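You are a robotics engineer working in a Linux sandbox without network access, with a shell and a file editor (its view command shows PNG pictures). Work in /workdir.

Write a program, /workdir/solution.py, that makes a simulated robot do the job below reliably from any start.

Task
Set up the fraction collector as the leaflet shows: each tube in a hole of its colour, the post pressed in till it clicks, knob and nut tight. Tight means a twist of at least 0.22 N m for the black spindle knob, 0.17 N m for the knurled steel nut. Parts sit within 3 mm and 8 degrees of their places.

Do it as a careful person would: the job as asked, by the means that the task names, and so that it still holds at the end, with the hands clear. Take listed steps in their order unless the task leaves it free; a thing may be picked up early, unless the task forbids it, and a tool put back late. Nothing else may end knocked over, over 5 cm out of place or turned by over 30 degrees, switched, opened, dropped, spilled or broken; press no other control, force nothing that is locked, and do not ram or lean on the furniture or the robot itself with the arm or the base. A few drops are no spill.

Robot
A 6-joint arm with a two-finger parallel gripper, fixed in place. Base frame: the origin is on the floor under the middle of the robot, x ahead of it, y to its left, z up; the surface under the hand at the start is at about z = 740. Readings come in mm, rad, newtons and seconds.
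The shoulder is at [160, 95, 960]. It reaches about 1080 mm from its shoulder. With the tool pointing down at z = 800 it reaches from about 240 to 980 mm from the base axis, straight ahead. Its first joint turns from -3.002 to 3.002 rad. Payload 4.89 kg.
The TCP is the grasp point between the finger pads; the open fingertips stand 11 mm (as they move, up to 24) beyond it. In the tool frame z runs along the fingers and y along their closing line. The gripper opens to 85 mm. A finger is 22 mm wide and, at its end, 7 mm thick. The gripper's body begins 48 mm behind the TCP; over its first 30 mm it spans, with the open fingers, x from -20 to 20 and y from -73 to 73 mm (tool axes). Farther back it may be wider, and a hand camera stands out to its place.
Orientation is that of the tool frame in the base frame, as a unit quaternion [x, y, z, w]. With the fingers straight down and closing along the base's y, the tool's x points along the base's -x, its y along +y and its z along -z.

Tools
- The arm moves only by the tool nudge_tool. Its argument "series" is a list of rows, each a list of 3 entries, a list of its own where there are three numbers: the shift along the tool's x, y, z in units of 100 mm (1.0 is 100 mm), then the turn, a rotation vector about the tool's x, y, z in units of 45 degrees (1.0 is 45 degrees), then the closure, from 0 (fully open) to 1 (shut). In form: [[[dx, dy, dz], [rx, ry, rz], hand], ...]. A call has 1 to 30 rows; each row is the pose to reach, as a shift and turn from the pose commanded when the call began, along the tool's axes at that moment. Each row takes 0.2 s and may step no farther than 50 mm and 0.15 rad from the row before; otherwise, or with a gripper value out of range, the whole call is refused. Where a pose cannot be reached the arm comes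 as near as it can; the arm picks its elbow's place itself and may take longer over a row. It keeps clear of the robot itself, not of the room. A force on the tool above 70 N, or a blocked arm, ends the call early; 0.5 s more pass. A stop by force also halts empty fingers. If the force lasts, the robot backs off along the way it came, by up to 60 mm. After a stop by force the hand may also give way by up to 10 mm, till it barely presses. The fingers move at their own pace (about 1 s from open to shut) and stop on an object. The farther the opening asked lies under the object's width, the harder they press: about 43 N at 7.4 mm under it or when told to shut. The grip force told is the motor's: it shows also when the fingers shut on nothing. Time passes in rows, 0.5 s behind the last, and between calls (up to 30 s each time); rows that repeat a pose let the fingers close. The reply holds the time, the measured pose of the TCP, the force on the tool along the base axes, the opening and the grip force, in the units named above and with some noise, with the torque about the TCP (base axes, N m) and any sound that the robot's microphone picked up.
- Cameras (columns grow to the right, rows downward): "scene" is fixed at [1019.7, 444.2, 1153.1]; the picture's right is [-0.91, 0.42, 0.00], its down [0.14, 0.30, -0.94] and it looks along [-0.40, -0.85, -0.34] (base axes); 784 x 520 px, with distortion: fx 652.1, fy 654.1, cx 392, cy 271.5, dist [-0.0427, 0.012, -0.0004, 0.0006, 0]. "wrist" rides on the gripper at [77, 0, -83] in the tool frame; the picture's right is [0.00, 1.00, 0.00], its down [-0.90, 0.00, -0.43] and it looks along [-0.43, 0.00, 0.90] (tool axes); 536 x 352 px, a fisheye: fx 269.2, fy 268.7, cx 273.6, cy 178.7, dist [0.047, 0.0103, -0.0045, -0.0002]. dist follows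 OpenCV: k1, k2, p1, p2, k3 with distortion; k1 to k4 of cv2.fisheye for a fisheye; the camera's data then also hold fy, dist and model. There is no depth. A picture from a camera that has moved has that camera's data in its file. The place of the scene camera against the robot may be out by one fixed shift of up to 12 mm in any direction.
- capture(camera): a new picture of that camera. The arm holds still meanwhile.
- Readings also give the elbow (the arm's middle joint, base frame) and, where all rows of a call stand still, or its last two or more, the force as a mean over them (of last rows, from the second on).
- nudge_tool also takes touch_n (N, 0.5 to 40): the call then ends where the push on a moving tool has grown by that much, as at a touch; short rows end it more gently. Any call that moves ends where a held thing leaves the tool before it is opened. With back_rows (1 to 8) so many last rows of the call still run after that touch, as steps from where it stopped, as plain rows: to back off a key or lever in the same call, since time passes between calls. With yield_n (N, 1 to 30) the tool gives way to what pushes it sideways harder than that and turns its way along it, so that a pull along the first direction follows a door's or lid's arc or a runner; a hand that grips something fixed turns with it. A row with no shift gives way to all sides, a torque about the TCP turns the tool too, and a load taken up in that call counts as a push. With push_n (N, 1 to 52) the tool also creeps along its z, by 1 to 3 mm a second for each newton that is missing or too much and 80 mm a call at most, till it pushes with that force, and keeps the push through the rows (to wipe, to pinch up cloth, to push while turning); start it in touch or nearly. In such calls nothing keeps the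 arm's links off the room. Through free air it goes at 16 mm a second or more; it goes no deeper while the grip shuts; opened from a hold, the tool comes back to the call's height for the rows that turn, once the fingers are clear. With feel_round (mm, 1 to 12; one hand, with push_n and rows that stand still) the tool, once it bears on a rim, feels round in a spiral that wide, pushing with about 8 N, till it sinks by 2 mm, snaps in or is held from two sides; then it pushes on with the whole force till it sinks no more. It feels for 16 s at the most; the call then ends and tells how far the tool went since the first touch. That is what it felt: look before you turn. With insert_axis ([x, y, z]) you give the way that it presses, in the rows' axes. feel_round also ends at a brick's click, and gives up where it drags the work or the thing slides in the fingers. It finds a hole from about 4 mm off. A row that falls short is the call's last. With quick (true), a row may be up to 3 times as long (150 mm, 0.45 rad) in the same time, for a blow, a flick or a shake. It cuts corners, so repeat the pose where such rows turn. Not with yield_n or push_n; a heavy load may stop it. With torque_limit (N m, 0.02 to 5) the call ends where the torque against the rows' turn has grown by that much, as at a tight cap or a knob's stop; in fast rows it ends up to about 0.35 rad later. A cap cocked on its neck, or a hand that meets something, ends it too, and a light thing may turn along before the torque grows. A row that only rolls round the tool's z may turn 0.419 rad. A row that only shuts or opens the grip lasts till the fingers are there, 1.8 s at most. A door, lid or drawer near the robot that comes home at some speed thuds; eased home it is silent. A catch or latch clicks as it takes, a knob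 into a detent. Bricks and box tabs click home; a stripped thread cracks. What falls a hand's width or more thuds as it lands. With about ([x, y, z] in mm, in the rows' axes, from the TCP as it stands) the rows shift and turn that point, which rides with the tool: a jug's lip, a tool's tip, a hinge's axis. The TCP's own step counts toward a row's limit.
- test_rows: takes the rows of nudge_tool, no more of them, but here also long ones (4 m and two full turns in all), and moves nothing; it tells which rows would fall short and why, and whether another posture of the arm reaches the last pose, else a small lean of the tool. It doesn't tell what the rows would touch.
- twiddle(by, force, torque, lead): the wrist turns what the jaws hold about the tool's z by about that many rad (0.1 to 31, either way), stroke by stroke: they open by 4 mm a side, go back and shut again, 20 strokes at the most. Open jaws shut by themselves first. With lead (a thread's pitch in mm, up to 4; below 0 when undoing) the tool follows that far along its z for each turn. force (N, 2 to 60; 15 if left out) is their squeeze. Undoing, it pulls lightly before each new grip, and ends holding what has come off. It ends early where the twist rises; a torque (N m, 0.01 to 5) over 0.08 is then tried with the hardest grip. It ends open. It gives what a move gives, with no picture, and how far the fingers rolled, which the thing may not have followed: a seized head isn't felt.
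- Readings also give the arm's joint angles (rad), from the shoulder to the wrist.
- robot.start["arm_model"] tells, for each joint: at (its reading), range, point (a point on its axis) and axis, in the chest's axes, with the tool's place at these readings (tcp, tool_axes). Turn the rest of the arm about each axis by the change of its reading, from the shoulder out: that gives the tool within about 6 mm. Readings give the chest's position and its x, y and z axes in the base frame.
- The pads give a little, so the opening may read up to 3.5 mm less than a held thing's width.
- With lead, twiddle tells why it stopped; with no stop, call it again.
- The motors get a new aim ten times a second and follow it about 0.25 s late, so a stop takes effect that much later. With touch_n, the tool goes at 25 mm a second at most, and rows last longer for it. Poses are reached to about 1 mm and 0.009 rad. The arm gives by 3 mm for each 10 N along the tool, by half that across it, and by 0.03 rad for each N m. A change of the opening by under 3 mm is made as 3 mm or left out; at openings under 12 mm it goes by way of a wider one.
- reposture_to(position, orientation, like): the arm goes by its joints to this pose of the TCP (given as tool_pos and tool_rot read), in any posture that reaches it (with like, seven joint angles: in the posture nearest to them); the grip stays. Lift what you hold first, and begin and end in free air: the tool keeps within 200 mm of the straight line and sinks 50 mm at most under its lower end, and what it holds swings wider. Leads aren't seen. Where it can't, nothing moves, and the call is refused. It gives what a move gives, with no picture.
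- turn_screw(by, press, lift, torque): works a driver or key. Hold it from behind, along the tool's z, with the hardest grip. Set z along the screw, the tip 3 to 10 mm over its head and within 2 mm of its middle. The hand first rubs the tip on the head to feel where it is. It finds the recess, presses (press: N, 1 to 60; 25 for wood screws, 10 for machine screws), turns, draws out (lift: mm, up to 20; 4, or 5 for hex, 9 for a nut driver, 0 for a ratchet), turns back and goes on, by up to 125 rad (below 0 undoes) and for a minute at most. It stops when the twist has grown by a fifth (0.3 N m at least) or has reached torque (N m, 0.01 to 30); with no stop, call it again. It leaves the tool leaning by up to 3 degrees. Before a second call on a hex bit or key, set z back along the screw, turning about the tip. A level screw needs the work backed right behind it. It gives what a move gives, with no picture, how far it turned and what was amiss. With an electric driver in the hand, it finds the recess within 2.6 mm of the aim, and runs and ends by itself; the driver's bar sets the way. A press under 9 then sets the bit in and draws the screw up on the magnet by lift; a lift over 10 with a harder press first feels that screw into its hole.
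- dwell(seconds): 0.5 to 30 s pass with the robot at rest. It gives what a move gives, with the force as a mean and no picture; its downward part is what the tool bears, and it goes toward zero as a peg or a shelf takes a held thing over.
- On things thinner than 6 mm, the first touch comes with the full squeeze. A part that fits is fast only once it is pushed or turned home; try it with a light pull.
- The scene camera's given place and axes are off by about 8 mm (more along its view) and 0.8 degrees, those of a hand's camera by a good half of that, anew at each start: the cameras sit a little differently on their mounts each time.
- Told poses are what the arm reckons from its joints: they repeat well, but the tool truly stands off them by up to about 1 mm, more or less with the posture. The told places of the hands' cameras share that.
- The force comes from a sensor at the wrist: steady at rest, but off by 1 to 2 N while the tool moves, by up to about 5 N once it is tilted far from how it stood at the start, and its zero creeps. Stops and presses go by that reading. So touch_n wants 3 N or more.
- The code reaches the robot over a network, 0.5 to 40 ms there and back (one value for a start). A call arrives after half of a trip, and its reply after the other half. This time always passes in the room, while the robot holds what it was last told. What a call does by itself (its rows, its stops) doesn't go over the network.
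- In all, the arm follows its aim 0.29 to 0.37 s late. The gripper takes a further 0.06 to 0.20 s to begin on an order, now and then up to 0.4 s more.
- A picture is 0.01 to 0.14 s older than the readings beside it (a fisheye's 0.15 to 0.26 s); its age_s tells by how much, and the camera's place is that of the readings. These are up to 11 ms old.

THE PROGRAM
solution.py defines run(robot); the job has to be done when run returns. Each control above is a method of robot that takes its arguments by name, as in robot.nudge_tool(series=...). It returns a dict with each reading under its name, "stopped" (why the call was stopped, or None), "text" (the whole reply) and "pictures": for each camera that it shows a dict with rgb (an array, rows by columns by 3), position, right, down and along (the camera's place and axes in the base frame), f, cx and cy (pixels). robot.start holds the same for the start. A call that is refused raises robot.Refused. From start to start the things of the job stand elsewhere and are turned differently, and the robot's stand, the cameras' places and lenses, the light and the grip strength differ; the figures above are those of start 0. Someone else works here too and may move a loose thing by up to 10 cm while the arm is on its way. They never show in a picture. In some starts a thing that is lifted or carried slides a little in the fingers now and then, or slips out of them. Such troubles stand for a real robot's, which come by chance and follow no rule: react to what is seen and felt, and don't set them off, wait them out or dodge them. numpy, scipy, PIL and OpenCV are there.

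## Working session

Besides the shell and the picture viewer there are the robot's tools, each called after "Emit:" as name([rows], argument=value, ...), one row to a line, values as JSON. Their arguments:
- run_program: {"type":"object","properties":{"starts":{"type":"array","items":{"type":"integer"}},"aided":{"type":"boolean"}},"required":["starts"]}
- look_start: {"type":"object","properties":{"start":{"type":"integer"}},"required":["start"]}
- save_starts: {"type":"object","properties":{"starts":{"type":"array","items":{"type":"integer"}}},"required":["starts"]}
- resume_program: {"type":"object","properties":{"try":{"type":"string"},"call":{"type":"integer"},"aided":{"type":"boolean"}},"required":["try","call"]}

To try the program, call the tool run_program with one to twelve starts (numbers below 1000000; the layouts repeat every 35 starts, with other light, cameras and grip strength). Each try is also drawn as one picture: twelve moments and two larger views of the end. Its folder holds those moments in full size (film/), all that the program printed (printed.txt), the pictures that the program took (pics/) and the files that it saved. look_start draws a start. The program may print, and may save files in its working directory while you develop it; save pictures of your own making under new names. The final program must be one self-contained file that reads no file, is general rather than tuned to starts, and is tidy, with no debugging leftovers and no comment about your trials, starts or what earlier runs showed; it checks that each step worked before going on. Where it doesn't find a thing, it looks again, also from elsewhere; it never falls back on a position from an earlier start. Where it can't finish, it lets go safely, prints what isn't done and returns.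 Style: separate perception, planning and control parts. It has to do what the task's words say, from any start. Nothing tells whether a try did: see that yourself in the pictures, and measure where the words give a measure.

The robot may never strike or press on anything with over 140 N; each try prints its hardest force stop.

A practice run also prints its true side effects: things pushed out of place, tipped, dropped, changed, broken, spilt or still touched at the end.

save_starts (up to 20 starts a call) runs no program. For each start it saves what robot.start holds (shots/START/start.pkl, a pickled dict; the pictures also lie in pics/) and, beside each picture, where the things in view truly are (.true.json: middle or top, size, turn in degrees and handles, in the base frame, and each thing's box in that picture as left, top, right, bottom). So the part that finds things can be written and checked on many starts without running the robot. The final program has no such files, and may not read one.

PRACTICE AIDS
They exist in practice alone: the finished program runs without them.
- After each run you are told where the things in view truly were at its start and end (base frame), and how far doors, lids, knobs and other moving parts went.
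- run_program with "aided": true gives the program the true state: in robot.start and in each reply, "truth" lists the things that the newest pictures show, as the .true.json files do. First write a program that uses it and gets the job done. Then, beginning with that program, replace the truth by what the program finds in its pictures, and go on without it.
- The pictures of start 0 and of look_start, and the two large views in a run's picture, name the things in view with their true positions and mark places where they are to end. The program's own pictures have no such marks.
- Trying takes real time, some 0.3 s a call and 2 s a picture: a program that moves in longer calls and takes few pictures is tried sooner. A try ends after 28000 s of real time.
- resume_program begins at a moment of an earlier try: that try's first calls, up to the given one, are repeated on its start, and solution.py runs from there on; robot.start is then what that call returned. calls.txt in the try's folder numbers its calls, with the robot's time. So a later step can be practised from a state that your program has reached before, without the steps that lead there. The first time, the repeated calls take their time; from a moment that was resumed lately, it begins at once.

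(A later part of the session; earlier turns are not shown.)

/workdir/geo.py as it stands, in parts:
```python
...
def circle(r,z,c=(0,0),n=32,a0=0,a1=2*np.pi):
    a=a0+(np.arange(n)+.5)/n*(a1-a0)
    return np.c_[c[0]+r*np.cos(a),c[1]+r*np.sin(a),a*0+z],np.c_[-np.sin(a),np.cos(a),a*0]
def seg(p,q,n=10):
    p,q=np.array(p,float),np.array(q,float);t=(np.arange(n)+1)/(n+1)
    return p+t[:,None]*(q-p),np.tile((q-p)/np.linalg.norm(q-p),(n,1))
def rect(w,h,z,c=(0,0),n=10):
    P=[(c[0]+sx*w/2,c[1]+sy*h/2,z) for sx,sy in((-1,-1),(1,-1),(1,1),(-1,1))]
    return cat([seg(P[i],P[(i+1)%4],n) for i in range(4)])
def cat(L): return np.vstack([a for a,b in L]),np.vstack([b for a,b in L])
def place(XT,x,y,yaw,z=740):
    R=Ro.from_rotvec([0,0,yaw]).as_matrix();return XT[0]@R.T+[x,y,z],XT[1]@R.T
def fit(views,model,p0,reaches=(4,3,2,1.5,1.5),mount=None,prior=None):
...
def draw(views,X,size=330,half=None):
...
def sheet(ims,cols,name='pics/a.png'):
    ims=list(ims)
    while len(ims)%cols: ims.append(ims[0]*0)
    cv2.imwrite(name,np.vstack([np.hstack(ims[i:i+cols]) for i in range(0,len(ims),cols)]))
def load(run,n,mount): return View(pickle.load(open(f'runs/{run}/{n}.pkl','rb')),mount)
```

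View /workdir/pics/a.png

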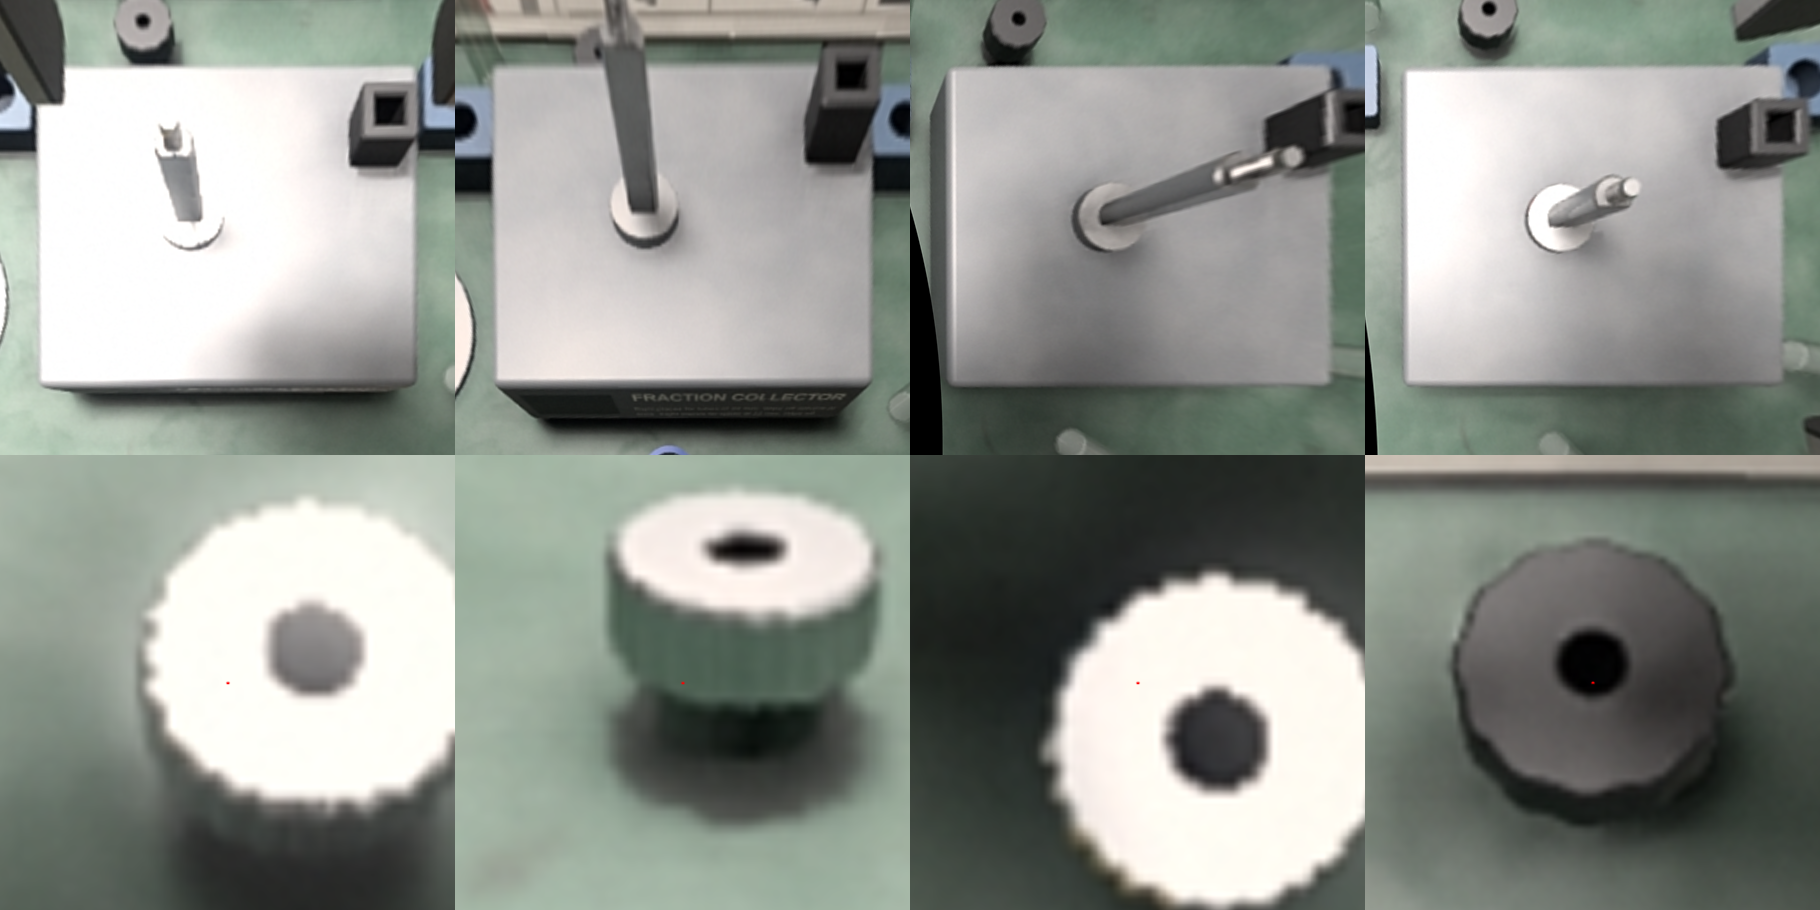

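```bash
cd /workdir; cat > m3.py <<'E'
from geo import *
mount=np.load('mount0.npy')
V=[load('007_start0',f'drv_{i}',mount) for i in range(7)]
V6=lambda n:[load('006_start0',f'{n}_{a}',mount) for a in (0,25,50)]
yaw=np.radians(-135);ims=[]
def top(x,y,yaw,w,h,z): return place(rect(w,h,z,n=30),x,y,yaw)
p=fit(V,top,dict(x=655,y=-414,yaw=yaw,w=208,h=174,z=48),reaches=(4,3,2,2));x,y,yaw=p['x'],p['y'],p['yaw']
def sock(u,v,z,wi,wo): return place(cat([rect(wi,wi,z,(u,v),6),rect(wo,wo,z,(u,v),6)]),x,y,yaw)
q=fit(V+V6('socket'),sock,dict(u=81,v=50,z=76,wi=16,wo=29),reaches=(5,4,3,2,1.5));ims+=draw([V[1]]+V6('socket')[:2],sock(**q)[0])
def collar(u,v,z,r): return place(circle(r,z,(u,v)),x,y,yaw)
q=fit(V+V6('spindle'),collar,dict(u=-21,v=4,z=53,r=18));ims+=draw([V[1],V[2],V[6]],collar(**q)[0])
u,v=q['u'],q['v']
def sp(z,zs,r,rs,fl): return place(cat([circle(r,z,(u,v),16,-.4,3.5),seg((u-5,v-fl,z),(u+5,v-fl,z),8),circle(rs,zs,(u,v),12)]),x,y,yaw)
q=fit(V+V6('spindle'),sp,dict(z=109,zs=124,r=8,rs=3.5,fl=5),reaches=(3,2,1.5,1));ims+=draw([V[1],V[2],V[3],V[4]]+V6('spindle')[1:],sp(**q)[0])
def rr(x,y,z,ro,ri): return place(cat([circle(ro,z),circle(ri,z,n=16)]),x,y,0)
for n,W,p0 in (('turn',V6('turntable'),dict(x=793,y=-239,z=36,ro=15,ri=8.5)),('counter',V6('counter'),dict(x=750,y=-92,z=25,ro=14,ri=4.5)),('tube',V6('tube'),dict(x=502,y=-272,z=70,ro=11,ri=8)),('cup',V6('cup'),dict(x=639,y=17,z=51,ro=19,ri=18)),
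   ('nut',[load('007_start0',f'nut_{i}',mount) for i in range(3)],dict(x=604,y=-219,z=17,ro=12,ri=3)),('knob',[load('007_start0',f'knob_{i}',mount) for i in '0a'],dict(x=789,y=-475,z=22,ro=18,ri=4))):
    print(n);q=fit(W,rr,p0,reaches=(5,3,2,1.5,1.5));ims+=draw(W[-2:][:1] if n=='nut' else W[-1:],rr(**q)[0])
def arm(x,y,yaw,z,L,s,ri,r1,r2): return place(cat([rect(s,s,z,(L/2,0),4),circle(ri,z,(-L/2,0),16),circle(r1,z,(L/2,0),10,-1.4,1.4),circle(r2,z,(-L/2,0),10,1.7,4.6),seg((L/2,r1,z),(-L/2,r2,z)),seg((L/2,-r1,z),(-L/2,-r2,z))]),x,y,yaw)
q=fit(V6('arm'),arm,dict(x=391.5,y=-394.7,yaw=np.radians(22),z=12,L=59,s=11,ri=8.5,r1=12,r2=14));ims+=draw(V6('arm'),arm(**q)[0])
def post(x,y,yaw,z1,z2,z3,w,t,r): return place(cat([rect(w,w,z1,n=4),rect(t,t,z2,n=4),circle(r,z3,n=12)]),x,y,yaw)
q=fit(V6('post'),post,dict(x=909,y=-180,yaw=np.radians(-135),z1=96,z2=108,z3=120,w=14,t=10,r=3),reaches=(3,2,1.5,1));ims+=draw(V6('post'),post(**q)[0])
sheet(ims,6)
E
python3 m3.py
```

```text
{'x': 654.76, 'y': -415.306, 'yaw': -2.352, 'w': 206.998, 'h': 173.674, 'z': 48.98} med [0.47, 0.7, 0.27, 0.46, 0.34, 0.85, 0.44]
{'u': 78.937, 'v': 50.194, 'z': 73.536, 'wi': 15.989, 'wo': 27.805} med [0.44, 0.68, 0.76, 0.45, 0.37, 0.38, 0.72, 0.55, 0.26, 0.36]
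{'u': -21.105, 'v': 3.456, 'z': 55.872, 'r': 17.563} med [0.3, 0.27, 0.12, 0.18, 0.21, 0.28, 0.39, 0.58, 0.3, 0.33]
{'z': 110.545, 'zs': 124.477, 'r': 8.223, 'rs': 2.959, 'fl': 3.709} med [0.43, 0.41, 0.25, 0.21, 0.25, 0.45, 0.39, 0.33, 0.27, 0.43]
turn
{'x': 793.422, 'y': -238.906, 'z': 35.929, 'ro': 15.463, 'ri': 8.454} med [0.22, 0.45, 0.21]
counter
{'x': 750.536, 'y': -91.292, 'z': 24.832, 'ro': 13.436, 'ri': 4.617} med [0.26, 0.5, 0.32]
tube
{'x': 502.138, 'y': -271.443, 'z': 71.647, 'ro': 11.973, 'ri': 8.873} med [0.13, 0.18, 0.17]
cup
{'x': 639.604, 'y': 17.429, 'z': 50.996, 'ro': 17.77, 'ri': 17.776} med [0.19, 0.26, 0.21]
nut
{'x': 606.025, 'y': -218.625, 'z': 13.15, 'ro': 12.342, 'ri': 3.556} med [0.84, 0.18, 0.61]
knob
{'x': 789.176, 'y': -474.763, 'z': 22.416, 'ro': 16.953, 'ri': 4.399} med [0.24, 0.21]
{'x': 391.615, 'y': -394.728, 'yaw': 0.385, 'z': 11.889, 'L': 59.215, 's': 10.802, 'ri': 9.254, 'r1': 11.216, 'r2': 13.123} med [0.18, 0.18, 0.19]
{'x': 909.307, 'y': -179.852, 'yaw': -2.332, 'z1': 98.293, 'z2': 109.226, 'z3': 120.589, 'w': 13.729, 't': 7.371, 'r': 2.078} med [0.29, 0.32, 0.2]
```

View /workdir/pics/a.png

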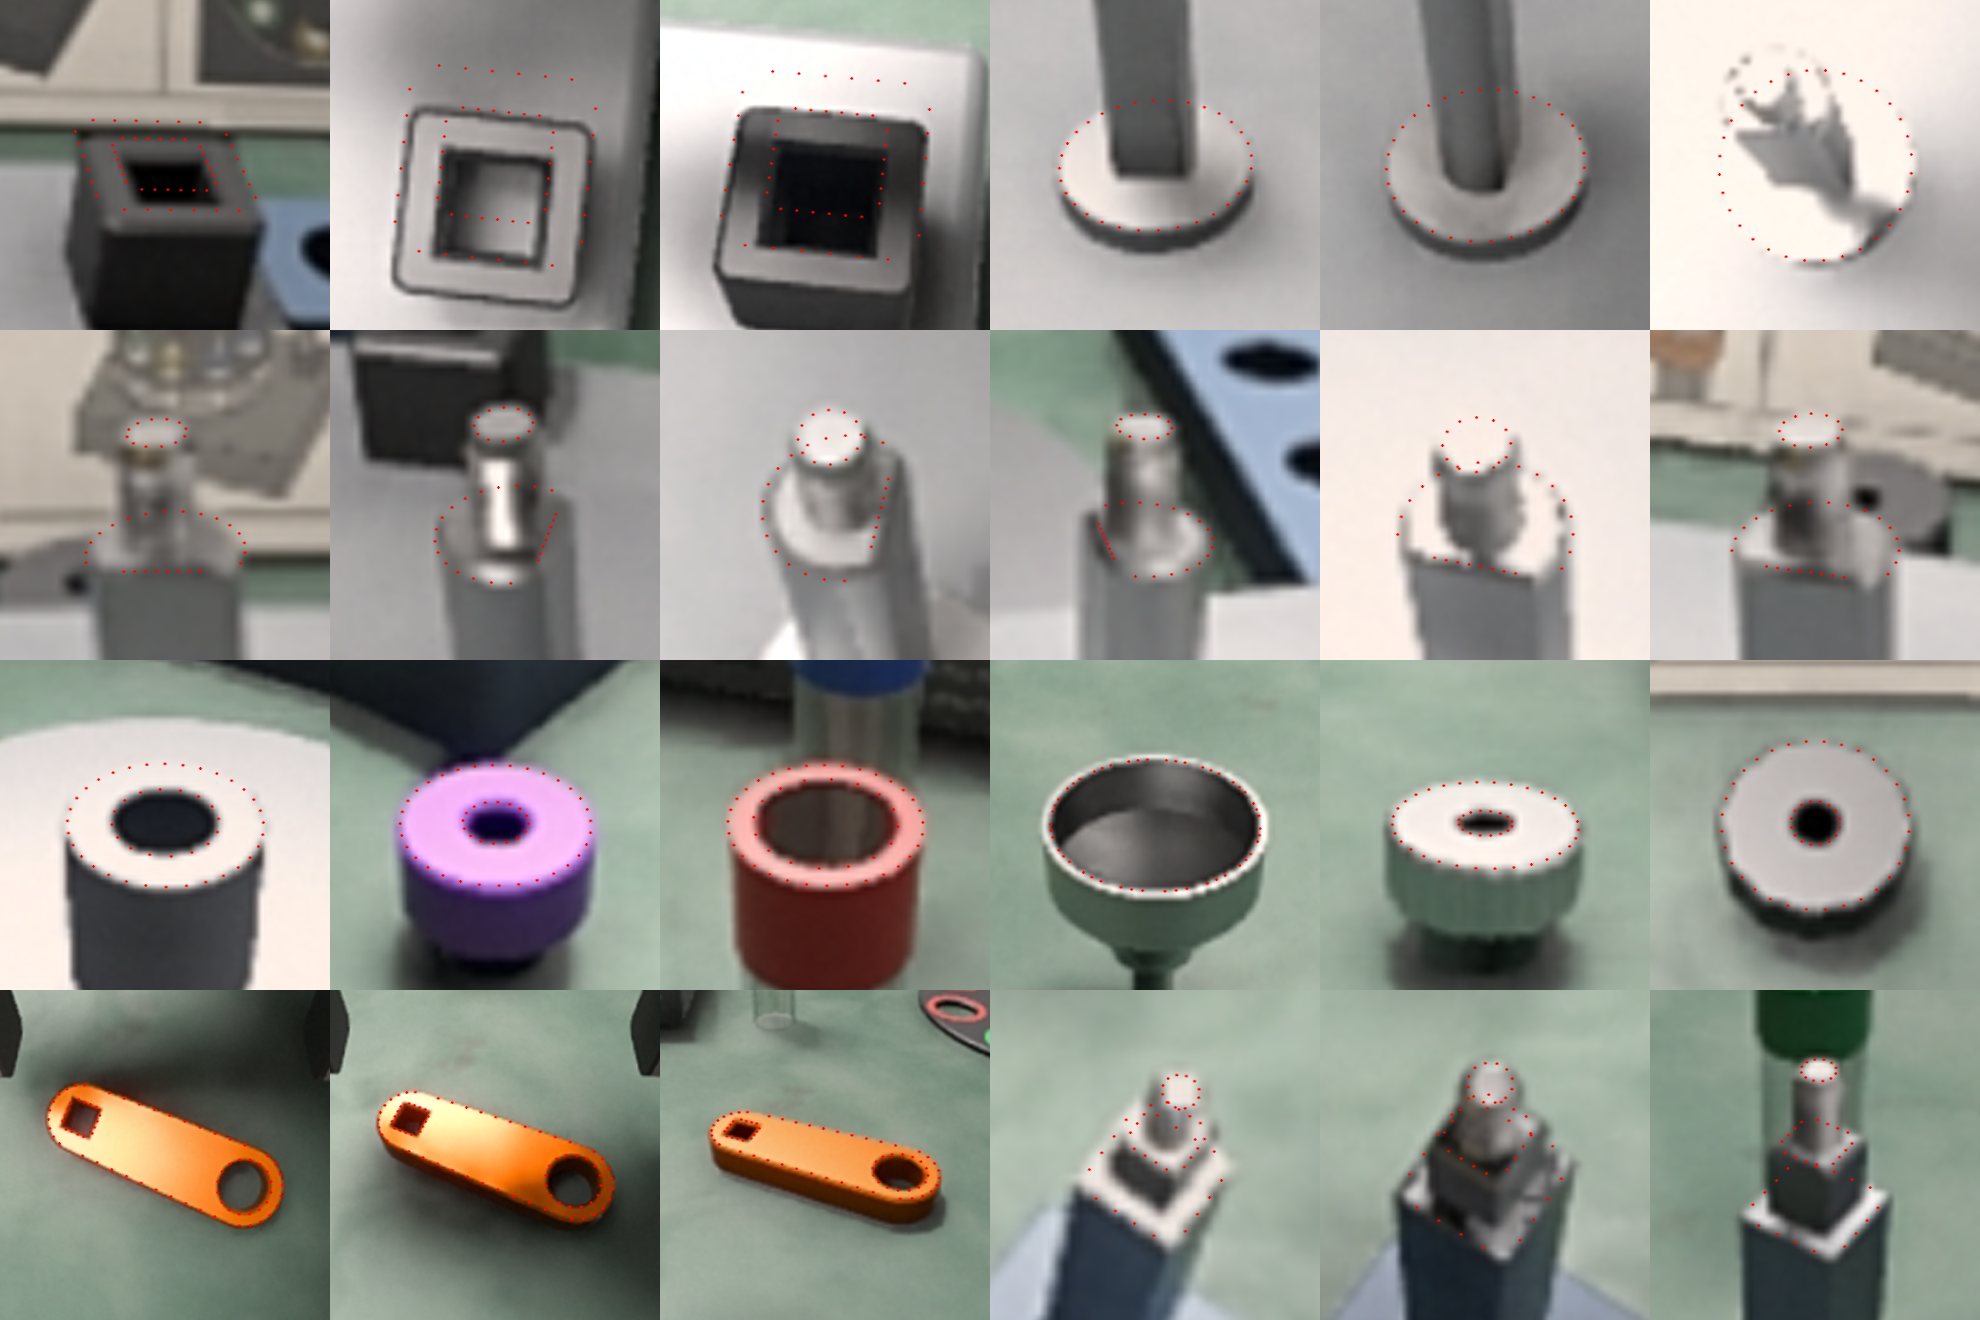

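```bash
cd /workdir
cat > m4.py <<'E'
from geo import *
mount=np.load('mount0.npy')
V=[load('007_start0',f'drv_{i}',mount) for i in range(7)]
V6=lambda n:[load('006_start0',f'{n}_{a}',mount) for a in (0,25,50)]
yaw=np.radians(-135);ims=[]
def collar(x,y,z,r): return place(circle(r,z),x,y,0)
q=fit(V+V6('spindle'),collar,dict(x=672.1,y=-402.7,z=56,r=17.6),reaches=(2,1.5,1.5));x,y=q['x'],q['y']
def sock(u,v,z,wi,wo): return place(cat([rect(wi,wi,z,(u,v),6),rect(wo,wo,z,(u,v),6)]),x,y,yaw)
q=fit(V+V6('socket'),sock,dict(u=100,v=41,z=74,wi=16,wo=29),reaches=(3,2,1.5));ims+=draw([V[1]]+V6('socket')[:2],sock(**q)[0])
def top(u,v,w,h,z): return place(rect(w,h,z,(u,v),n=30),x,y,yaw)
p=fit(V,top,dict(u=21,v=-3.5,w=208,h=174,z=49),reaches=(2,2))
def rr(x,y,z,ro,ri): return place(cat([circle(ro,z),circle(ri,z,n=16)]),x,y,0)
W=[load('007_start0',f'nut_{i}',mount) for i in range(3)]
for z in (14,16,18): q=fit(W,rr,dict(x=606-(z-13)*.3,y=-218.5,z=z,ro=12.4,ri=3.4),reaches=(3,2,1.5,1.5))
ims+=draw(W,rr(**q)[0])
def plate(z,r): return place(circle(r,z,n=60),793.4,-238.9,0)
fit(V6('turntable')+V,plate,dict(z=4,r=76))
sheet(ims,6)
E
python3 m4.py
cat > lib1.py <<'E'
import numpy as np, cv2, pickle
from scipy.spatial.transform import Rotation as Ro
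def hand_axes(h,tilt=0.):
    c,s=np.cos(h),np.sin(h)
    return np.array([[-c,-s,0],[-s,c,0],[0,0,-1.]]).T@Ro.from_rotvec([0,-tilt,0]).as_matrix()
def tip(w): return 24.5-57+np.sqrt(57**2-(w/2-5.2)**2)
KEEP=('stop','sound','click','touch','twist','turn','felt','sank','roll','slid','left')
class A:
    def __init__(s,robot,hand=0):
        s.r=robot;s.last=robot.start;s.hand=hand
    @property
    def P(s): return np.array(s.last['tool_pos'],float)
    @property
    def R(s): return Ro.from_quat(s.last['tool_rot']).as_matrix()
    def say(s,tag):
        l=s.last;std=('t','tool_pos','tool_rot','ft_force','wrist_torque','grip_width','grip_force','joint angles','elbow',"joints allow a turn about the tool's z of",'chest position','chest axes')
        print(tag,'t',l['t'],np.round(s.P-[0,0,740],1).tolist(),'F',l['ft_force'],'T',l['wrist_torque'],'w',l['grip_width'],l['grip_force'],[x for x in l['text'].split('\n') if x.split(':')[0] not in std])
    def go(s,P,R=None,w=None,step=45,ang=0.14,hold=0,tag=None,**k):
        R=s.R if R is None else R
        if w is not None: s.hand=float(np.clip(1-w/85,0,1))
        while True:
            d=s.R.T@(np.array(P)-s.P);v=Ro.from_matrix(s.R.T@R).as_rotvec()
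            n=int(max(1,np.ceil(np.linalg.norm(d)/step),np.ceil(np.linalg.norm(v)/ang)))
            rows=[[(d*i/n/100).tolist(),(v*i/n/(np.pi/4)).tolist(),s.hand] for i in range(1,n+1)]
            done=len(rows)+hold<=30
            rows=rows+[rows[-1]]*hold if done else rows[:25]
            s.last=s.r.nudge_tool(series=rows,**k)
            if done or s.last['stopped'] or 'short' in s.last['text']:break
        if tag or s.last['stopped'] or 'short' in s.last['text']: s.say(tag)
    def grip(s,w,tag=None):
        s.hand=float(np.clip(1-w/85,0,1));s.last=s.r.nudge_tool(series=[[[0,0,0],[0,0,0],s.hand]]*2)
        if tag: s.say(tag)
    def cap(s,name,camera='wrist'):
        p=s.r.capture(camera=camera)['pictures'][camera]
        pickle.dump({**p,'tool_pos':s.P,'tool_rot':s.R,'w':s.last['grip_width']},open(name+'.pkl','wb'))
    def over(s,xy,h,z,w=None,safe=980):
        if s.P[2]<safe-5: s.go([*s.P[:2],safe])
        s.go([*xy,safe],hand_axes(h),w=w);s.go([*xy,z+4],hand_axes(h));s.go([*xy,z],hand_axes(h),hold=2)
    def pick(s,n,xy,h,top,tipz,w,sq=6):
        s.over(xy,h,740+top+tip(w)+12,w=w+14);s.cap(n+'_pre')
        s.go([*xy,740+tipz+tip(w)],hand_axes(h),step=15);s.grip(w-sq,n+' grip')
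        s.go(s.P+[0,0,40],step=15,hold=2);s.cap(n+'_held')
E
cat lib1.py > solution.py; cat >> solution.py <<'E'
def run(robot):
    a=A(robot);r=np.radians
    S=(672.1,-402.8)
    a.over((520,-130),r(-20),790,w=0);a.go([520,-130,755],touch_n=4,step=3,tag='table shut')
    a.go([520,-130,790],w=36,hold=3);a.go([520,-130,755],touch_n=4,step=3,tag='table 36')
    a.pick('turn',(793.4,-238.9),r(-30),36,18,30.6)
    t=tip(30.6)
    a.over(S,r(-45),740+127+18+t);a.cap('turn_over');a.say('over')
    a.go([*S,740+54+18+t],touch_n=6,step=5,tag='turn down')
    a.grip(45,'open');a.go(a.P+[0,0,50],hold=2);a.cap('turn_done')
    a.pick('disc',(395.9,-592.1),-0.619+r(-45),20,8,30.6)
    h=r(-135-45)
    a.over(S,h,740+127+8+t);a.cap('disc_over');a.say('over')
    a.go([*S,740+90+8+t],touch_n=6,step=5,tag='disc down')
    a.grip(45,'open');a.go(a.P+[0,0,50],hold=2);a.cap('disc_done')
    a.over((789.2,-474.8),r(-45),900)
    a.cap('k')
E
```

```text
{'x': 672.073, 'y': -402.74, 'z': 55.902, 'r': 17.564} med [0.29, 0.29, 0.11, 0.17, 0.2, 0.27, 0.32, 0.5, 0.33, 0.32]
{'u': 99.761, 'v': 41.287, 'z': 74.475, 'wi': 16.295, 'wo': 26.625} med [0.21, 0.83, 0.87, 0.5, 0.18, 0.34, 0.6, 0.49, 0.45, 0.36]
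{'u': 21.149, 'v': -3.418, 'w': 206.959, 'h': 173.357, 'z': 49.083} med [0.44, 0.88, 0.37, 0.54, 0.33, 0.67, 0.43]
{'x': 606.082, 'y': -218.609, 'z': 13.133, 'ro': 12.332, 'ri': 3.576} med [0.82, 0.18, 0.63]
{'x': 606.073, 'y': -218.607, 'z': 13.135, 'ro': 12.329, 'ri': 3.575} med [0.83, 0.18, 0.67]
{'x': 603.999, 'y': -218.507, 'z': 18.24, 'ro': 10.553, 'ri': 4.982} med [0.86, 0.36, 0.21]
{'z': 4.258, 'r': 75.758} med [0.2, 0.31, 0.21, 0.41, 0.59, 0.35, 0.47, 0.42]
```

Emit:
run_program(starts=[0])

```text
start 0: the program ran to its end; ended at 66 s after 47 calls; force stops 0; side effects: none; picture: runs/008_start0/film.png
truly, at the start (base frame, mm): collector drive middle [655.0, -414.0, 802.0], turned -135.0 degrees; silver turntable middle [793.0, -239.0, 758.0], turned -138.0 degrees; black tube disc middle [396.0, -592.0, 750.0], turned -36.0 degrees; red collection tube middle [1013.0, -346.0, 775.0], turned -49.0 degrees; red collection tube middle [502.0, -272.0, 775.0], turned 9.0 degrees; green collection tube middle [1006.0, -200.0, 775.0], turned 166.0 degrees; green collection tube middle [492.0, -466.0, 775.0], turned 161.0 degrees; green collection tube middle [850.0, -426.0, 775.0], turned 140.0 degrees; yellow collection tube middle [604.0, -666.0, 775.0], turned 21.0 degrees; blue collection tube middle [863.0, -41.0, 775.0], turned -175.0 degrees; blue collection tube middle [561.0, -311.0, 775.0], turned 165.0 degrees; orange drip arm middle [391.0, -395.0, 746.0], turned 22.0 degrees; purple drop counter middle [750.0, -92.0, 752.0], turned -115.0 degrees; steel drip cup middle [639.0, 17.0, 765.0], turned -89.0 degrees; black spindle knob middle [789.0, -475.0, 751.0], turned -127.0 degrees; square post middle [909.0, -180.0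, 802.0], turned -135.0 degrees
truly, at the end (base frame, mm): collector drive middle [655.0, -414.0, 802.0], turned -135.0 degrees; silver turntable middle [672.0, -402.0, 814.0], turned -151.0 degrees; black tube disc middle [672.0, -403.0, 842.0], turned -135.0 degrees; red collection tube middle [1013.0, -346.0, 775.0], turned -49.0 degrees; red collection tube middle [502.0, -272.0, 775.0], turned 9.0 degrees; green collection tube middle [1006.0, -200.0, 775.0], turned 166.0 degrees; green collection tube middle [492.0, -466.0, 775.0], turned 161.0 degrees; green collection tube middle [850.0, -426.0, 775.0], turned 140.0 degrees; yellow collection tube middle [604.0, -666.0, 775.0], turned 21.0 degrees; blue collection tube middle [863.0, -41.0, 775.0], turned -175.0 degrees; blue collection tube middle [561.0, -311.0, 775.0], turned 165.0 degrees; orange drip arm middle [391.0, -395.0, 746.0], turned 22.0 degrees; purple drop counter middle [750.0, -92.0, 752.0], turned -115.0 degrees; steel drip cup middle [639.0, 17.0, 765.0], turned -89.0 degrees; black spindle knob middle [789.0, -475.0, 751.0], turned -127.0 degrees; square post middle [909.0, -180.0, 802.0], turned -135.0 degrees
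table shut t 6.8 [519.1, -129.9, 24.4] F [-0.8, -0.2, 0.7] T [0.05, -0.06, 0.0] w 0.0 34.2 ["stopped in row 11: the force on the tool changed by as much as was asked; the commanded pose now lies on the row's line, as far along as the tool got"]
table 36 t 10.9 [520.3, -129.8, 23.5] F [-0.1, -0.2, 1.5] T [0.06, 0.02, 0.0] w 36.0 0.7 ["stopped in row 11: the force on the tool changed by as much as was asked; the commanded pose now lies on the row's line, as far along as the tool got"]
turn grip t 20.3 [793.4, -238.6, 41.7] F [0.8, 0.8, -0.9] T [-0.12, 0.1, 0.01] w 31.2 33.5 ['mean force: [0.01, 0.03, -0.52]']
over t 28.8 [672.4, -402.8, 168.4] F [0.0, -0.3, -2.9] T [0.05, 0.0, 0.0] w 31.2 33.4 ['mean force: [-0.06, -0.29, -2.8]']
turn down t 32.4 [671.9, -403.2, 97.7] F [-0.3, -0.3, 1.5] T [0.05, 0.04, 0.0] w 30.8 33.0 []
open t 33.8 [672.1, -403.3, 95.4] F [-0.1, -0.5, -0.2] T [0.07, 0.0, 0.0] w 45.6 0.1 ['mean force: [-0.02, -0.3, 0.44]']
disc grip t 45.7 [396.0, -592.6, 31.9] F [-0.5, 0.5, 0.0] T [-0.09, -0.06, 0.0] w 31.6 37.1 ['mean force: [-0.17, 0.16, 0.09]']
over t 54.2 [671.7, -402.4, 158.4] F [-0.2, 0.1, -1.4] T [-0.01, -0.01, 0.0] w 31.6 36.9 ['mean force: [-0.13, 0.19, -1.37]']
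disc down t 56.4 [672.0, -403.2, 123.9] F [-1.1, 0.3, 2.4] T [0.01, -0.03, 0.0] w 31.6 37.5 []
open t 57.6 [672.0, -403.2, 121.7] F [-0.3, -0.6, 0.4] T [0.09, -0.03, 0.0] w 44.9 0.0 ['mean force: [-0.38, -0.37, 0.63]']
```

```bash
cd /workdir; cat lib1.py > solution.py; cat >> solution.py <<'E'
def run(robot):
    robot.start=robot.dwell(seconds=0.5)
    a=A(robot,1-45/85);r=np.radians
    S=(672.1,-402.8)
    a.pick('knob',(789.2,-474.8),r(-45),22,7,35,sq=7)
    t=tip(35)
    a.over(S,r(-45),740+128+7+t);a.cap('knob_over');a.say('over')
    a.go([*S,740+110+7+t],touch_n=4,step=2,tag='knob down')
    a.cap('knob_on')
    for i in range(5):
        a.last=robot.twiddle(by=25,force=25,torque=0.3,lead=1.25);a.say('tw');a.cap(f'knob_tw{i}')
        if 'rose' in a.last['text'] or 'tight' in a.last['text']: break
E
```

```text
(no output)
```

Emit:
resume_program(try="008_start0", call=47)

```text
start 0: the program ran to its end; ended at 256 s after 23 calls; force stops 0; side effects: none; picture: runs/009_start0/film.png
truly, at the start (base frame, mm): collector drive middle [655.0, -414.0, 802.0], turned -135.0 degrees; silver turntable middle [793.0, -239.0, 758.0], turned -138.0 degrees; black tube disc middle [396.0, -592.0, 750.0], turned -36.0 degrees; red collection tube middle [1013.0, -346.0, 775.0], turned -49.0 degrees; red collection tube middle [502.0, -272.0, 775.0], turned 9.0 degrees; green collection tube middle [1006.0, -200.0, 775.0], turned 166.0 degrees; green collection tube middle [492.0, -466.0, 775.0], turned 161.0 degrees; green collection tube middle [850.0, -426.0, 775.0], turned 140.0 degrees; yellow collection tube middle [604.0, -666.0, 775.0], turned 21.0 degrees; blue collection tube middle [863.0, -41.0, 775.0], turned -175.0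 degrees; blue collection tube middle [561.0, -311.0, 775.0], turned 165.0 degrees; orange drip arm middle [391.0, -395.0, 746.0], turned 22.0 degrees; purple drop counter middle [750.0, -92.0, 752.0], turned -115.0 degrees; steel drip cup middle [639.0, 17.0, 765.0], turned -89.0 degrees; black spindle knob middle [789.0, -475.0, 751.0], turned -127.0 degrees; square post middle [909.0, -180.0, 802.0], turned -135.0 degrees
truly, at the end (base frame, mm): collector drive middle [655.0, -414.0, 802.0], turned -135.0 degrees; silver turntable middle [672.0, -402.0, 814.0], turned -151.0 degrees; black tube disc middle [672.0, -403.0, 842.0], turned -135.0 degrees; red collection tube middle [1013.0, -346.0, 775.0], turned -49.0 degrees; red collection tube middle [502.0, -272.0, 775.0], turned 9.0 degrees; green collection tube middle [1006.0, -200.0, 775.0], turned 166.0 degrees; green collection tube middle [492.0, -466.0, 775.0], turned 161.0 degrees; green collection tube middle [850.0, -426.0, 775.0], turned 140.0 degrees; yellow collection tube middle [604.0, -666.0, 775.0], turned 21.0 degrees; blue collection tube middle [863.0, -41.0, 775.0], turned -175.0 degrees; blue collection tube middle [561.0, -311.0, 775.0], turned 165.0 degrees; orange drip arm middle [391.0, -395.0, 746.0], turned 22.0 degrees; purple drop counter middle [750.0, -92.0, 752.0], turned -115.0 degrees; steel drip cup middle [639.0, 17.0, 765.0], turned -89.0 degrees; black spindle knob middle [672.0, -403.0, 863.0], turned -152.0 degrees; square post middle [909.0, -180.0, 802.0], turned -135.0 degrees
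knob grip t 75.1 [789.5, -474.9, 29.8] F [-1.0, -0.1, 0.1] T [0.04, -0.14, 0.0] w 35.6 37.2 ['mean force: [-0.91, -0.28, 0.04]']
over t 81.7 [672.6, -402.5, 158.6] F [-0.3, -0.4, -0.3] T [0.06, -0.03, -0.01] w 35.6 37.5 ['mean force: [-0.09, -0.33, -0.47]']
knob down t 83.6 [672.1, -403.6, 149.1] F [-0.1, -0.4, 0.4] T [-0.02, -0.04, 0.01] w 35.6 36.8 ["stopped in row 7: the force on the tool changed by as much as was asked; the commanded pose now lies on the row's line, as far along as the tool got"]
tw t 151.5 [671.3, -403.2, 146.1] F [-0.1, -0.9, -0.6] T [0.14, 0.0, 0.0] w 52.8 0.0 ['mean force: [-0.1, -0.83, -0.74]', 'fingers rolled: 18.326', 'strokes: 7']
tw t 218.5 [671.8, -403.5, 143.9] F [0.1, -0.5, -0.3] T [0.09, 0.03, -0.02] w 52.0 0.1 ['mean force: [0.24, -0.52, -0.27]', 'fingers rolled: 15.708', 'strokes: 6']
tw t 256.2 [671.6, -403.3, 143.5] F [-0.3, -0.3, -0.4] T [0.05, -0.04, -0.01] w 52.0 0.2 ['mean force: [-0.31, -0.28, -0.35]', 'fingers rolled: 4.014', 'strokes: 4', 'stopped: the twist at the wrist rose to the torque asked for']
```

```bash
cd /workdir; tail -3 runs/009_start0/calls.txt; cat lib1.py > solution.py; cat >> solution.py <<'E'
def run(robot):
    robot.start=robot.dwell(seconds=0.5)
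    a=A(robot,1-52/85);r=np.radians
    S=np.array([672.1,-402.8]);Y=r(-135)
    D=lambda u,v:S+np.array([[np.cos(Y),-np.sin(Y)],[np.sin(Y),np.cos(Y)]])@[u,v]
    a.say('start');print(a.last['joint angles'],a.last["joints allow a turn about the tool's z of"])
    a.grip(25,'grip')
    for i in range(5):
        a.go(a.P,a.R@Ro.from_rotvec([0,0,0.03]).as_matrix(),hold=2,tag='roll');print(a.last['joint angles'][-1])
        if abs(a.last['wrist_torque'][2])>0.27:break
    a.grip(50,'open');a.go(a.P+[0,0,50])
    a.pick('tube',(502.1,-271.5),r(-30),72,48,23)
    t=tip(23);H=D(41,41)
    a.over(H,r(-45),740+103+48+t);a.cap('tube_over');a.say('over')
    a.go([*H,740+57+48+t],touch_n=5,step=5,tag='tube down')
    a.grip(33,'open');a.go(a.P+[0,0,50],hold=2);a.cap('tube_done')
    t=tip(14);K=D(100,41)
    a.go([*a.P[:2],960]);a.go([860,-170,940],hand_axes(r(-45)),w=30);a.go([909.3,-179.9,900],hand_axes(r(-45)),hold=2);a.cap('post_pre')
    a.go([909.3,-179.9,740+68+t],hand_axes(r(-45)),step=15);a.grip(5,'post grip')
    a.go(a.P+[0,0,40],step=10,hold=2,tag='lift');a.cap('post_held');a.go([860,-170,920]);a.go([800,-200,1000])
    a.over(K,r(-45),740+79+64+t,safe=1000);a.cap('post_over');a.say('over')
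    a.go([*K,740+44+64+t],touch_n=5,step=3,tag='post down')
    for i in range(12):
        a.go(a.P+[0,0,-1.5],hold=2,tag='press')
        if a.last['ft_force'][2]>35: break
    a.grip(30,'open');a.go(a.P+[0,0,70],hold=2);a.cap('post_done')
E
```

```text
68 218.5 s capture
69 256.2 s twiddle
70 256.2 s capture
```

Emit:
resume_program(try="009_start0", call=70)

```text
start 0: the program crashed; ended at 257 s after 1 calls; force stops 0; side effects: none; picture: runs/010_start0/film.png
truly, at the start (base frame, mm): collector drive middle [655.0, -414.0, 802.0], turned -135.0 degrees; silver turntable middle [793.0, -239.0, 758.0], turned -138.0 degrees; black tube disc middle [396.0, -592.0, 750.0], turned -36.0 degrees; red collection tube middle [1013.0, -346.0, 775.0], turned -49.0 degrees; red collection tube middle [502.0, -272.0, 775.0], turned 9.0 degrees; green collection tube middle [1006.0, -200.0, 775.0], turned 166.0 degrees; green collection tube middle [492.0, -466.0, 775.0], turned 161.0 degrees; green collection tube middle [850.0, -426.0, 775.0], turned 140.0 degrees; yellow collection tube middle [604.0, -666.0, 775.0], turned 21.0 degrees; blue collection tube middle [863.0, -41.0, 775.0], turned -175.0 degrees; blue collection tube middle [561.0, -311.0, 775.0], turned 165.0 degrees; orange drip arm middle [391.0, -395.0, 746.0], turned 22.0 degrees; purple drop counter middle [750.0, -92.0, 752.0], turned -115.0 degrees; steel drip cup middle [639.0, 17.0, 765.0], turned -89.0 degrees; black spindle knob middle [789.0, -475.0, 751.0], turned -127.0 degrees; square post middle [909.0, -180.0, 802.0], turned -135.0 degrees
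truly, at the end (base frame, mm): collector drive middle [655.0, -414.0, 802.0], turned -135.0 degrees; silver turntable middle [672.0, -402.0, 814.0], turned -151.0 degrees; black tube disc middle [672.0, -403.0, 842.0], turned -135.0 degrees; red collection tube middle [1013.0, -346.0, 775.0], turned -49.0 degrees; red collection tube middle [502.0, -272.0, 775.0], turned 9.0 degrees; green collection tube middle [1006.0, -200.0, 775.0], turned 166.0 degrees; green collection tube middle [492.0, -466.0, 775.0], turned 161.0 degrees; green collection tube middle [850.0, -426.0, 775.0], turned 140.0 degrees; yellow collection tube middle [604.0, -666.0, 775.0], turned 21.0 degrees; blue collection tube middle [863.0, -41.0, 775.0], turned -175.0 degrees; blue collection tube middle [561.0, -311.0, 775.0], turned 165.0 degrees; orange drip arm middle [391.0, -395.0, 746.0], turned 22.0 degrees; purple drop counter middle [750.0, -92.0, 752.0], turned -115.0 degrees; steel drip cup middle [639.0, 17.0, 765.0], turned -89.0 degrees; black spindle knob middle [672.0, -403.0, 863.0], turned -152.0 degrees; square post middle [909.0, -180.0, 802.0], turned -135.0 degrees
start t 257.3 [671.9, -403.3, 143.5] F [-0.5, -0.4, -0.5] T [0.06, -0.07, -0.01] w 52.0 0.1 ['mean force: [-0.36, -0.33, -0.42]']
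Traceback (most recent call last):
  File "solution.py", line 48, in run
    a.say('start');print(a.last['joint angles'],a.last["joints allow a turn about the tool's z of"])
                                                ~~~~~~^^^^^^^^^^^^^^^^^^^^^^^^^^^^^^^^^^^^^^^^^^^^^
KeyError: "joints allow a turn about the tool's z of"
```

```bash
cd /workdir; sed -i "s/print(a.last\['joint angles'\],a.last\[\"joints allow a turn about the tool's z of\"\])/print(a.last['joint angles'])/" solution.py; grep -n "joint angles'\])" solution.py
```

```text
48:    a.say('start');print(a.last['joint angles'])
```

Emit:
resume_program(try="009_start0", call=70)

```text
start 0: the program ran to its end; ended at 318 s after 53 calls; force stops 0; side effects: none; picture: runs/011_start0/film.png
truly, at the start (base frame, mm): collector drive middle [655.0, -414.0, 802.0], turned -135.0 degrees; silver turntable middle [793.0, -239.0, 758.0], turned -138.0 degrees; black tube disc middle [396.0, -592.0, 750.0], turned -36.0 degrees; red collection tube middle [1013.0, -346.0, 775.0], turned -49.0 degrees; red collection tube middle [502.0, -272.0, 775.0], turned 9.0 degrees; green collection tube middle [1006.0, -200.0, 775.0], turned 166.0 degrees; green collection tube middle [492.0, -466.0, 775.0], turned 161.0 degrees; green collection tube middle [850.0, -426.0, 775.0], turned 140.0 degrees; yellow collection tube middle [604.0, -666.0, 775.0], turned 21.0 degrees; blue collection tube middle [863.0, -41.0, 775.0], turned -175.0 degrees; blue collection tube middle [561.0, -311.0, 775.0], turned 165.0 degrees; orange drip arm middle [391.0, -395.0, 746.0], turned 22.0 degrees; purple drop counter middle [750.0, -92.0, 752.0], turned -115.0 degrees; steel drip cup middle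 [639.0, 17.0, 765.0], turned -89.0 degrees; black spindle knob middle [789.0, -475.0, 751.0], turned -127.0 degrees; square post middle [909.0, -180.0, 802.0], turned -135.0 degrees
truly, at the end (base frame, mm): collector drive middle [655.0, -414.0, 802.0], turned -135.0 degrees; silver turntable middle [672.0, -402.0, 814.0], turned -151.0 degrees; black tube disc middle [672.0, -403.0, 842.0], turned -135.0 degrees; red collection tube middle [1013.0, -346.0, 775.0], turned -49.0 degrees; red collection tube middle [673.0, -460.0, 835.0], turned -4.0 degrees; green collection tube middle [1006.0, -200.0, 775.0], turned 166.0 degrees; green collection tube middle [492.0, -466.0, 775.0], turned 161.0 degrees; green collection tube middle [850.0, -426.0, 775.0], turned 140.0 degrees; yellow collection tube middle [604.0, -666.0, 775.0], turned 21.0 degrees; blue collection tube middle [863.0, -41.0, 775.0], turned -175.0 degrees; blue collection tube middle [561.0, -311.0, 775.0], turned 165.0 degrees; orange drip arm middle [391.0, -395.0, 746.0], turned 22.0 degrees; purple drop counter middle [750.0, -92.0, 752.0], turned -115.0 degrees; steel drip cup middle [639.0, 17.0, 765.0], turned -89.0 degrees; black spindle knob middle [672.0, -403.0, 863.0], turned -153.0 degrees; square post middle [630.0, -503.0, 849.0], turned -135.0 degrees
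manded pose now lies on the row's line, as far along as the tool got"]
open t 281.6 [672.0, -460.5, 131.4] F [-0.6, 0.0, -0.2] T [0.0, -0.08, -0.02] w 32.8 0.1 ['mean force: [-0.68, -0.06, -0.05]']
post grip t 290.6 [909.7, -180.0, 93.1] F [0.3, -0.1, -0.2] T [-0.02, 0.06, -0.03] w 14.0 31.0 ['mean force: [0.11, 0.12, -0.29]']
lift t 292.4 [909.9, -180.1, 132.9] F [0.1, -0.4, -0.6] T [0.06, 0.01, -0.02] w 14.0 31.0 ['mean force: [-0.02, -0.32, -0.73]']
over t 299.0 [630.8, -501.6, 167.9] F [-0.3, -0.4, -1.2] T [0.07, -0.05, 0.0] w 14.0 31.3 ['mean force: [-0.38, -0.39, -0.99]']
post down t 300.5 [630.7, -502.5, 161.0] F [0.4, -0.3, -0.8] T [0.02, 0.07, -0.02] w 14.0 31.1 ["stopped in row 5: the force on the tool changed by as much as was asked; the commanded pose now lies on the row's line, as far along as the tool got"]
press t 301.7 [630.3, -502.0, 161.2] F [0.8, -2.6, 1.1] T [-0.16, -0.11, -0.02] w 14.0 31.0 ['mean force: [0.87, -2.49, 1.3]']
press t 302.9 [630.3, -502.9, 160.9] F [-0.2, -1.4, 4.6] T [-0.06, -0.02, -0.03] w 14.0 31.5 ['mean force: [-0.08, -1.51, 4.61]']
press t 304.1 [630.1, -502.7, 160.9] F [-0.1, -2.6, 6.7] T [-0.12, -0.14, -0.02] w 14.0 31.2 ['mean force: [0.11, -2.42, 6.64]']
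press t 305.3 [630.5, -502.6, 155.0] F [0.7, -3.6, 0.1] T [-0.12, 0.04, -0.03] w 14.0 31.0 ['mean force: [0.58, -3.55, 0.05]']
press t 306.5 [630.5, -502.2, 154.2] F [0.4, -3.7, 0.5] T [-0.14, 0.05, -0.03] w 14.0 31.3 ['mean force: [0.35, -3.7, 0.47]']
press t 307.7 [630.7, -502.3, 152.2] F [-0.3, -3.5, 0.3] T [-0.17, -0.02, -0.03] w 14.0 31.5 ['mean force: [-0.38, -3.47, 0.25]']
press t 308.9 [630.1, -502.5, 150.9] F [0.9, -3.0, 0.2] T [-0.13, -0.05, -0.03] w 14.0 31.2 ['mean force: [0.44, -3.32, 0.57]']
press t 310.1 [630.6, -502.3, 149.6] F [-0.7, -3.0, 1.1] T [-0.23, 0.0, -0.03] w 14.0 31.5 ['mean force: [-0.69, -3.04, 1.12]']
press t 311.2 [630.5, -502.3, 147.9] F [-0.5, -3.2, 0.8] T [-0.18, 0.08, -0.02] w 14.0 31.6 ['mean force: [-0.47, -3.02, 0.87]']
press t 312.4 [630.5, -502.4, 146.4] F [-0.6, -1.5, -0.2] T [-0.14, -0.01, -0.01] w 14.0 30.8 ['mean force: [-0.65, -2.2, 0.42]']
press t 313.6 [630.5, -502.5, 144.6] F [-0.8, -2.9, 0.4] T [-0.08, 0.12, -0.01] w 14.0 31.8 ['mean force: [-0.92, -2.73, 0.62]']
press t 314.8 [630.7, -502.3, 143.8] F [-0.8, -2.9, 0.7] T [-0.16, 0.1, -0.02] w 14.0 31.2 ['mean force: [-0.41, -3.08, 0.42]']
open t 316.2 [631.0, -501.6, 142.8] F [0.5, -1.0, -0.1] T [0.15, 0.07, -0.02] w 30.0 0.0 ['mean force: [0.02, -1.32, -0.04]']
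```

```bash
cd /workdir; head -16 runs/011_start0/printed.txt | cut -c1-210; cat > v3.py <<'E'
import sys,pickle,cv2,numpy as np
from geo import sheet
ims=[]
for a in sys.argv[2:]:
    p=pickle.load(open(f'runs/{a}.pkl','rb'));im=p['rgb'][::-1,::-1,::-1].copy()
    im=cv2.resize(im[20:260,122:402],None,fx=1.6,fy=1.6,interpolation=cv2.INTER_CUBIC);cv2.putText(im,a.split('/')[1],(5,20),0,.6,(0,255,255),2);ims.append(im)
sheet(ims,int(sys.argv[1]))
E
python3 v3.py 4 008_start0/{turn_held,turn_over,disc_held,disc_over} 009_start0/{knob_pre,knob_held,knob_over,knob_tw2} 011_start0/{tube_pre,tube_held,tube_over,tube_done,post_pre,post_held,post_over,post_done}
```

```text
start t 257.3 [671.8, -403.3, 143.1] F [-0.2, -0.5, -0.5] T [0.08, -0.02, -0.01] w 52.0 0.0 ['mean force: [-0.36, -0.33, -0.42]']
[-0.766, 0.674, 0.0, 1.337, 2.012, 1.573, -0.476]
grip t 258.9 [671.8, -403.4, 143.2] F [-0.6, -1.2, -0.5] T [-0.34, 0.0, -0.05] w 34.8 38.6 ['mean force: [-0.29, -0.36, -0.08]']
roll t 260.1 [671.7, -403.4, 143.2] F [0.1, -0.7, -0.7] T [-0.32, 0.1, 0.29] w 34.8 38.9 ['mean force: [0.08, -0.68, -0.24]']
-0.456
open t 261.4 [671.7, -403.4, 143.2] F [0.3, -0.4, -0.7] T [0.05, 0.05, -0.02] w 50.1 0.1 ['mean force: [0.27, -0.39, -0.63]']
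tube grip t 270.6 [502.1, -270.6, 71.6] F [-0.6, -0.1, -0.3] T [0.02, -0.08, -0.01] w 21.6 20.4 ['mean force: [-0.49, -0.17, -0.16]']
over t 277.4 [671.9, -461.0, 175.6] F [-0.2, -0.7, -0.4] T [0.11, -0.02, 0.0] w 21.6 20.4 ['mean force: [-0.06, -0.56, -0.44]']
tube down t 280.2 [672.0, -460.5, 131.4] F [-0.6, -0.2, 0.0] T [0.02, -0.1, -0.01] w 21.6 20.6 ["stopped in row 10: the force on the tool changed by as much as was asked; the commanded pose now lies on the row'
open t 281.6 [672.0, -460.5, 131.4] F [-0.6, 0.0, -0.2] T [0.0, -0.08, -0.02] w 32.8 0.1 ['mean force: [-0.68, -0.06, -0.05]']
post grip t 290.6 [909.7, -180.0, 93.1] F [0.3, -0.1, -0.2] T [-0.02, 0.06, -0.03] w 14.0 31.0 ['mean force: [0.11, 0.12, -0.29]']
lift t 292.4 [909.9, -180.1, 132.9] F [0.1, -0.4, -0.6] T [0.06, 0.01, -0.02] w 14.0 31.0 ['mean force: [-0.02, -0.32, -0.73]']
over t 299.0 [630.8, -501.6, 167.9] F [-0.3, -0.4, -1.2] T [0.07, -0.05, 0.0] w 14.0 31.3 ['mean force: [-0.38, -0.39, -0.99]']
post down t 300.5 [630.7, -502.5, 161.0] F [0.4, -0.3, -0.8] T [0.02, 0.07, -0.02] w 14.0 31.1 ["stopped in row 5: the force on the tool changed by as much as was asked; the commanded pose now lies on the row's
press t 301.7 [630.3, -502.0, 161.2] F [0.8, -2.6, 1.1] T [-0.16, -0.11, -0.02] w 14.0 31.0 ['mean force: [0.87, -2.49, 1.3]']
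press t 302.9 [630.3, -502.9, 160.9] F [-0.2, -1.4, 4.6] T [-0.06, -0.02, -0.03] w 14.0 31.5 ['mean force: [-0.08, -1.51, 4.61]']
```

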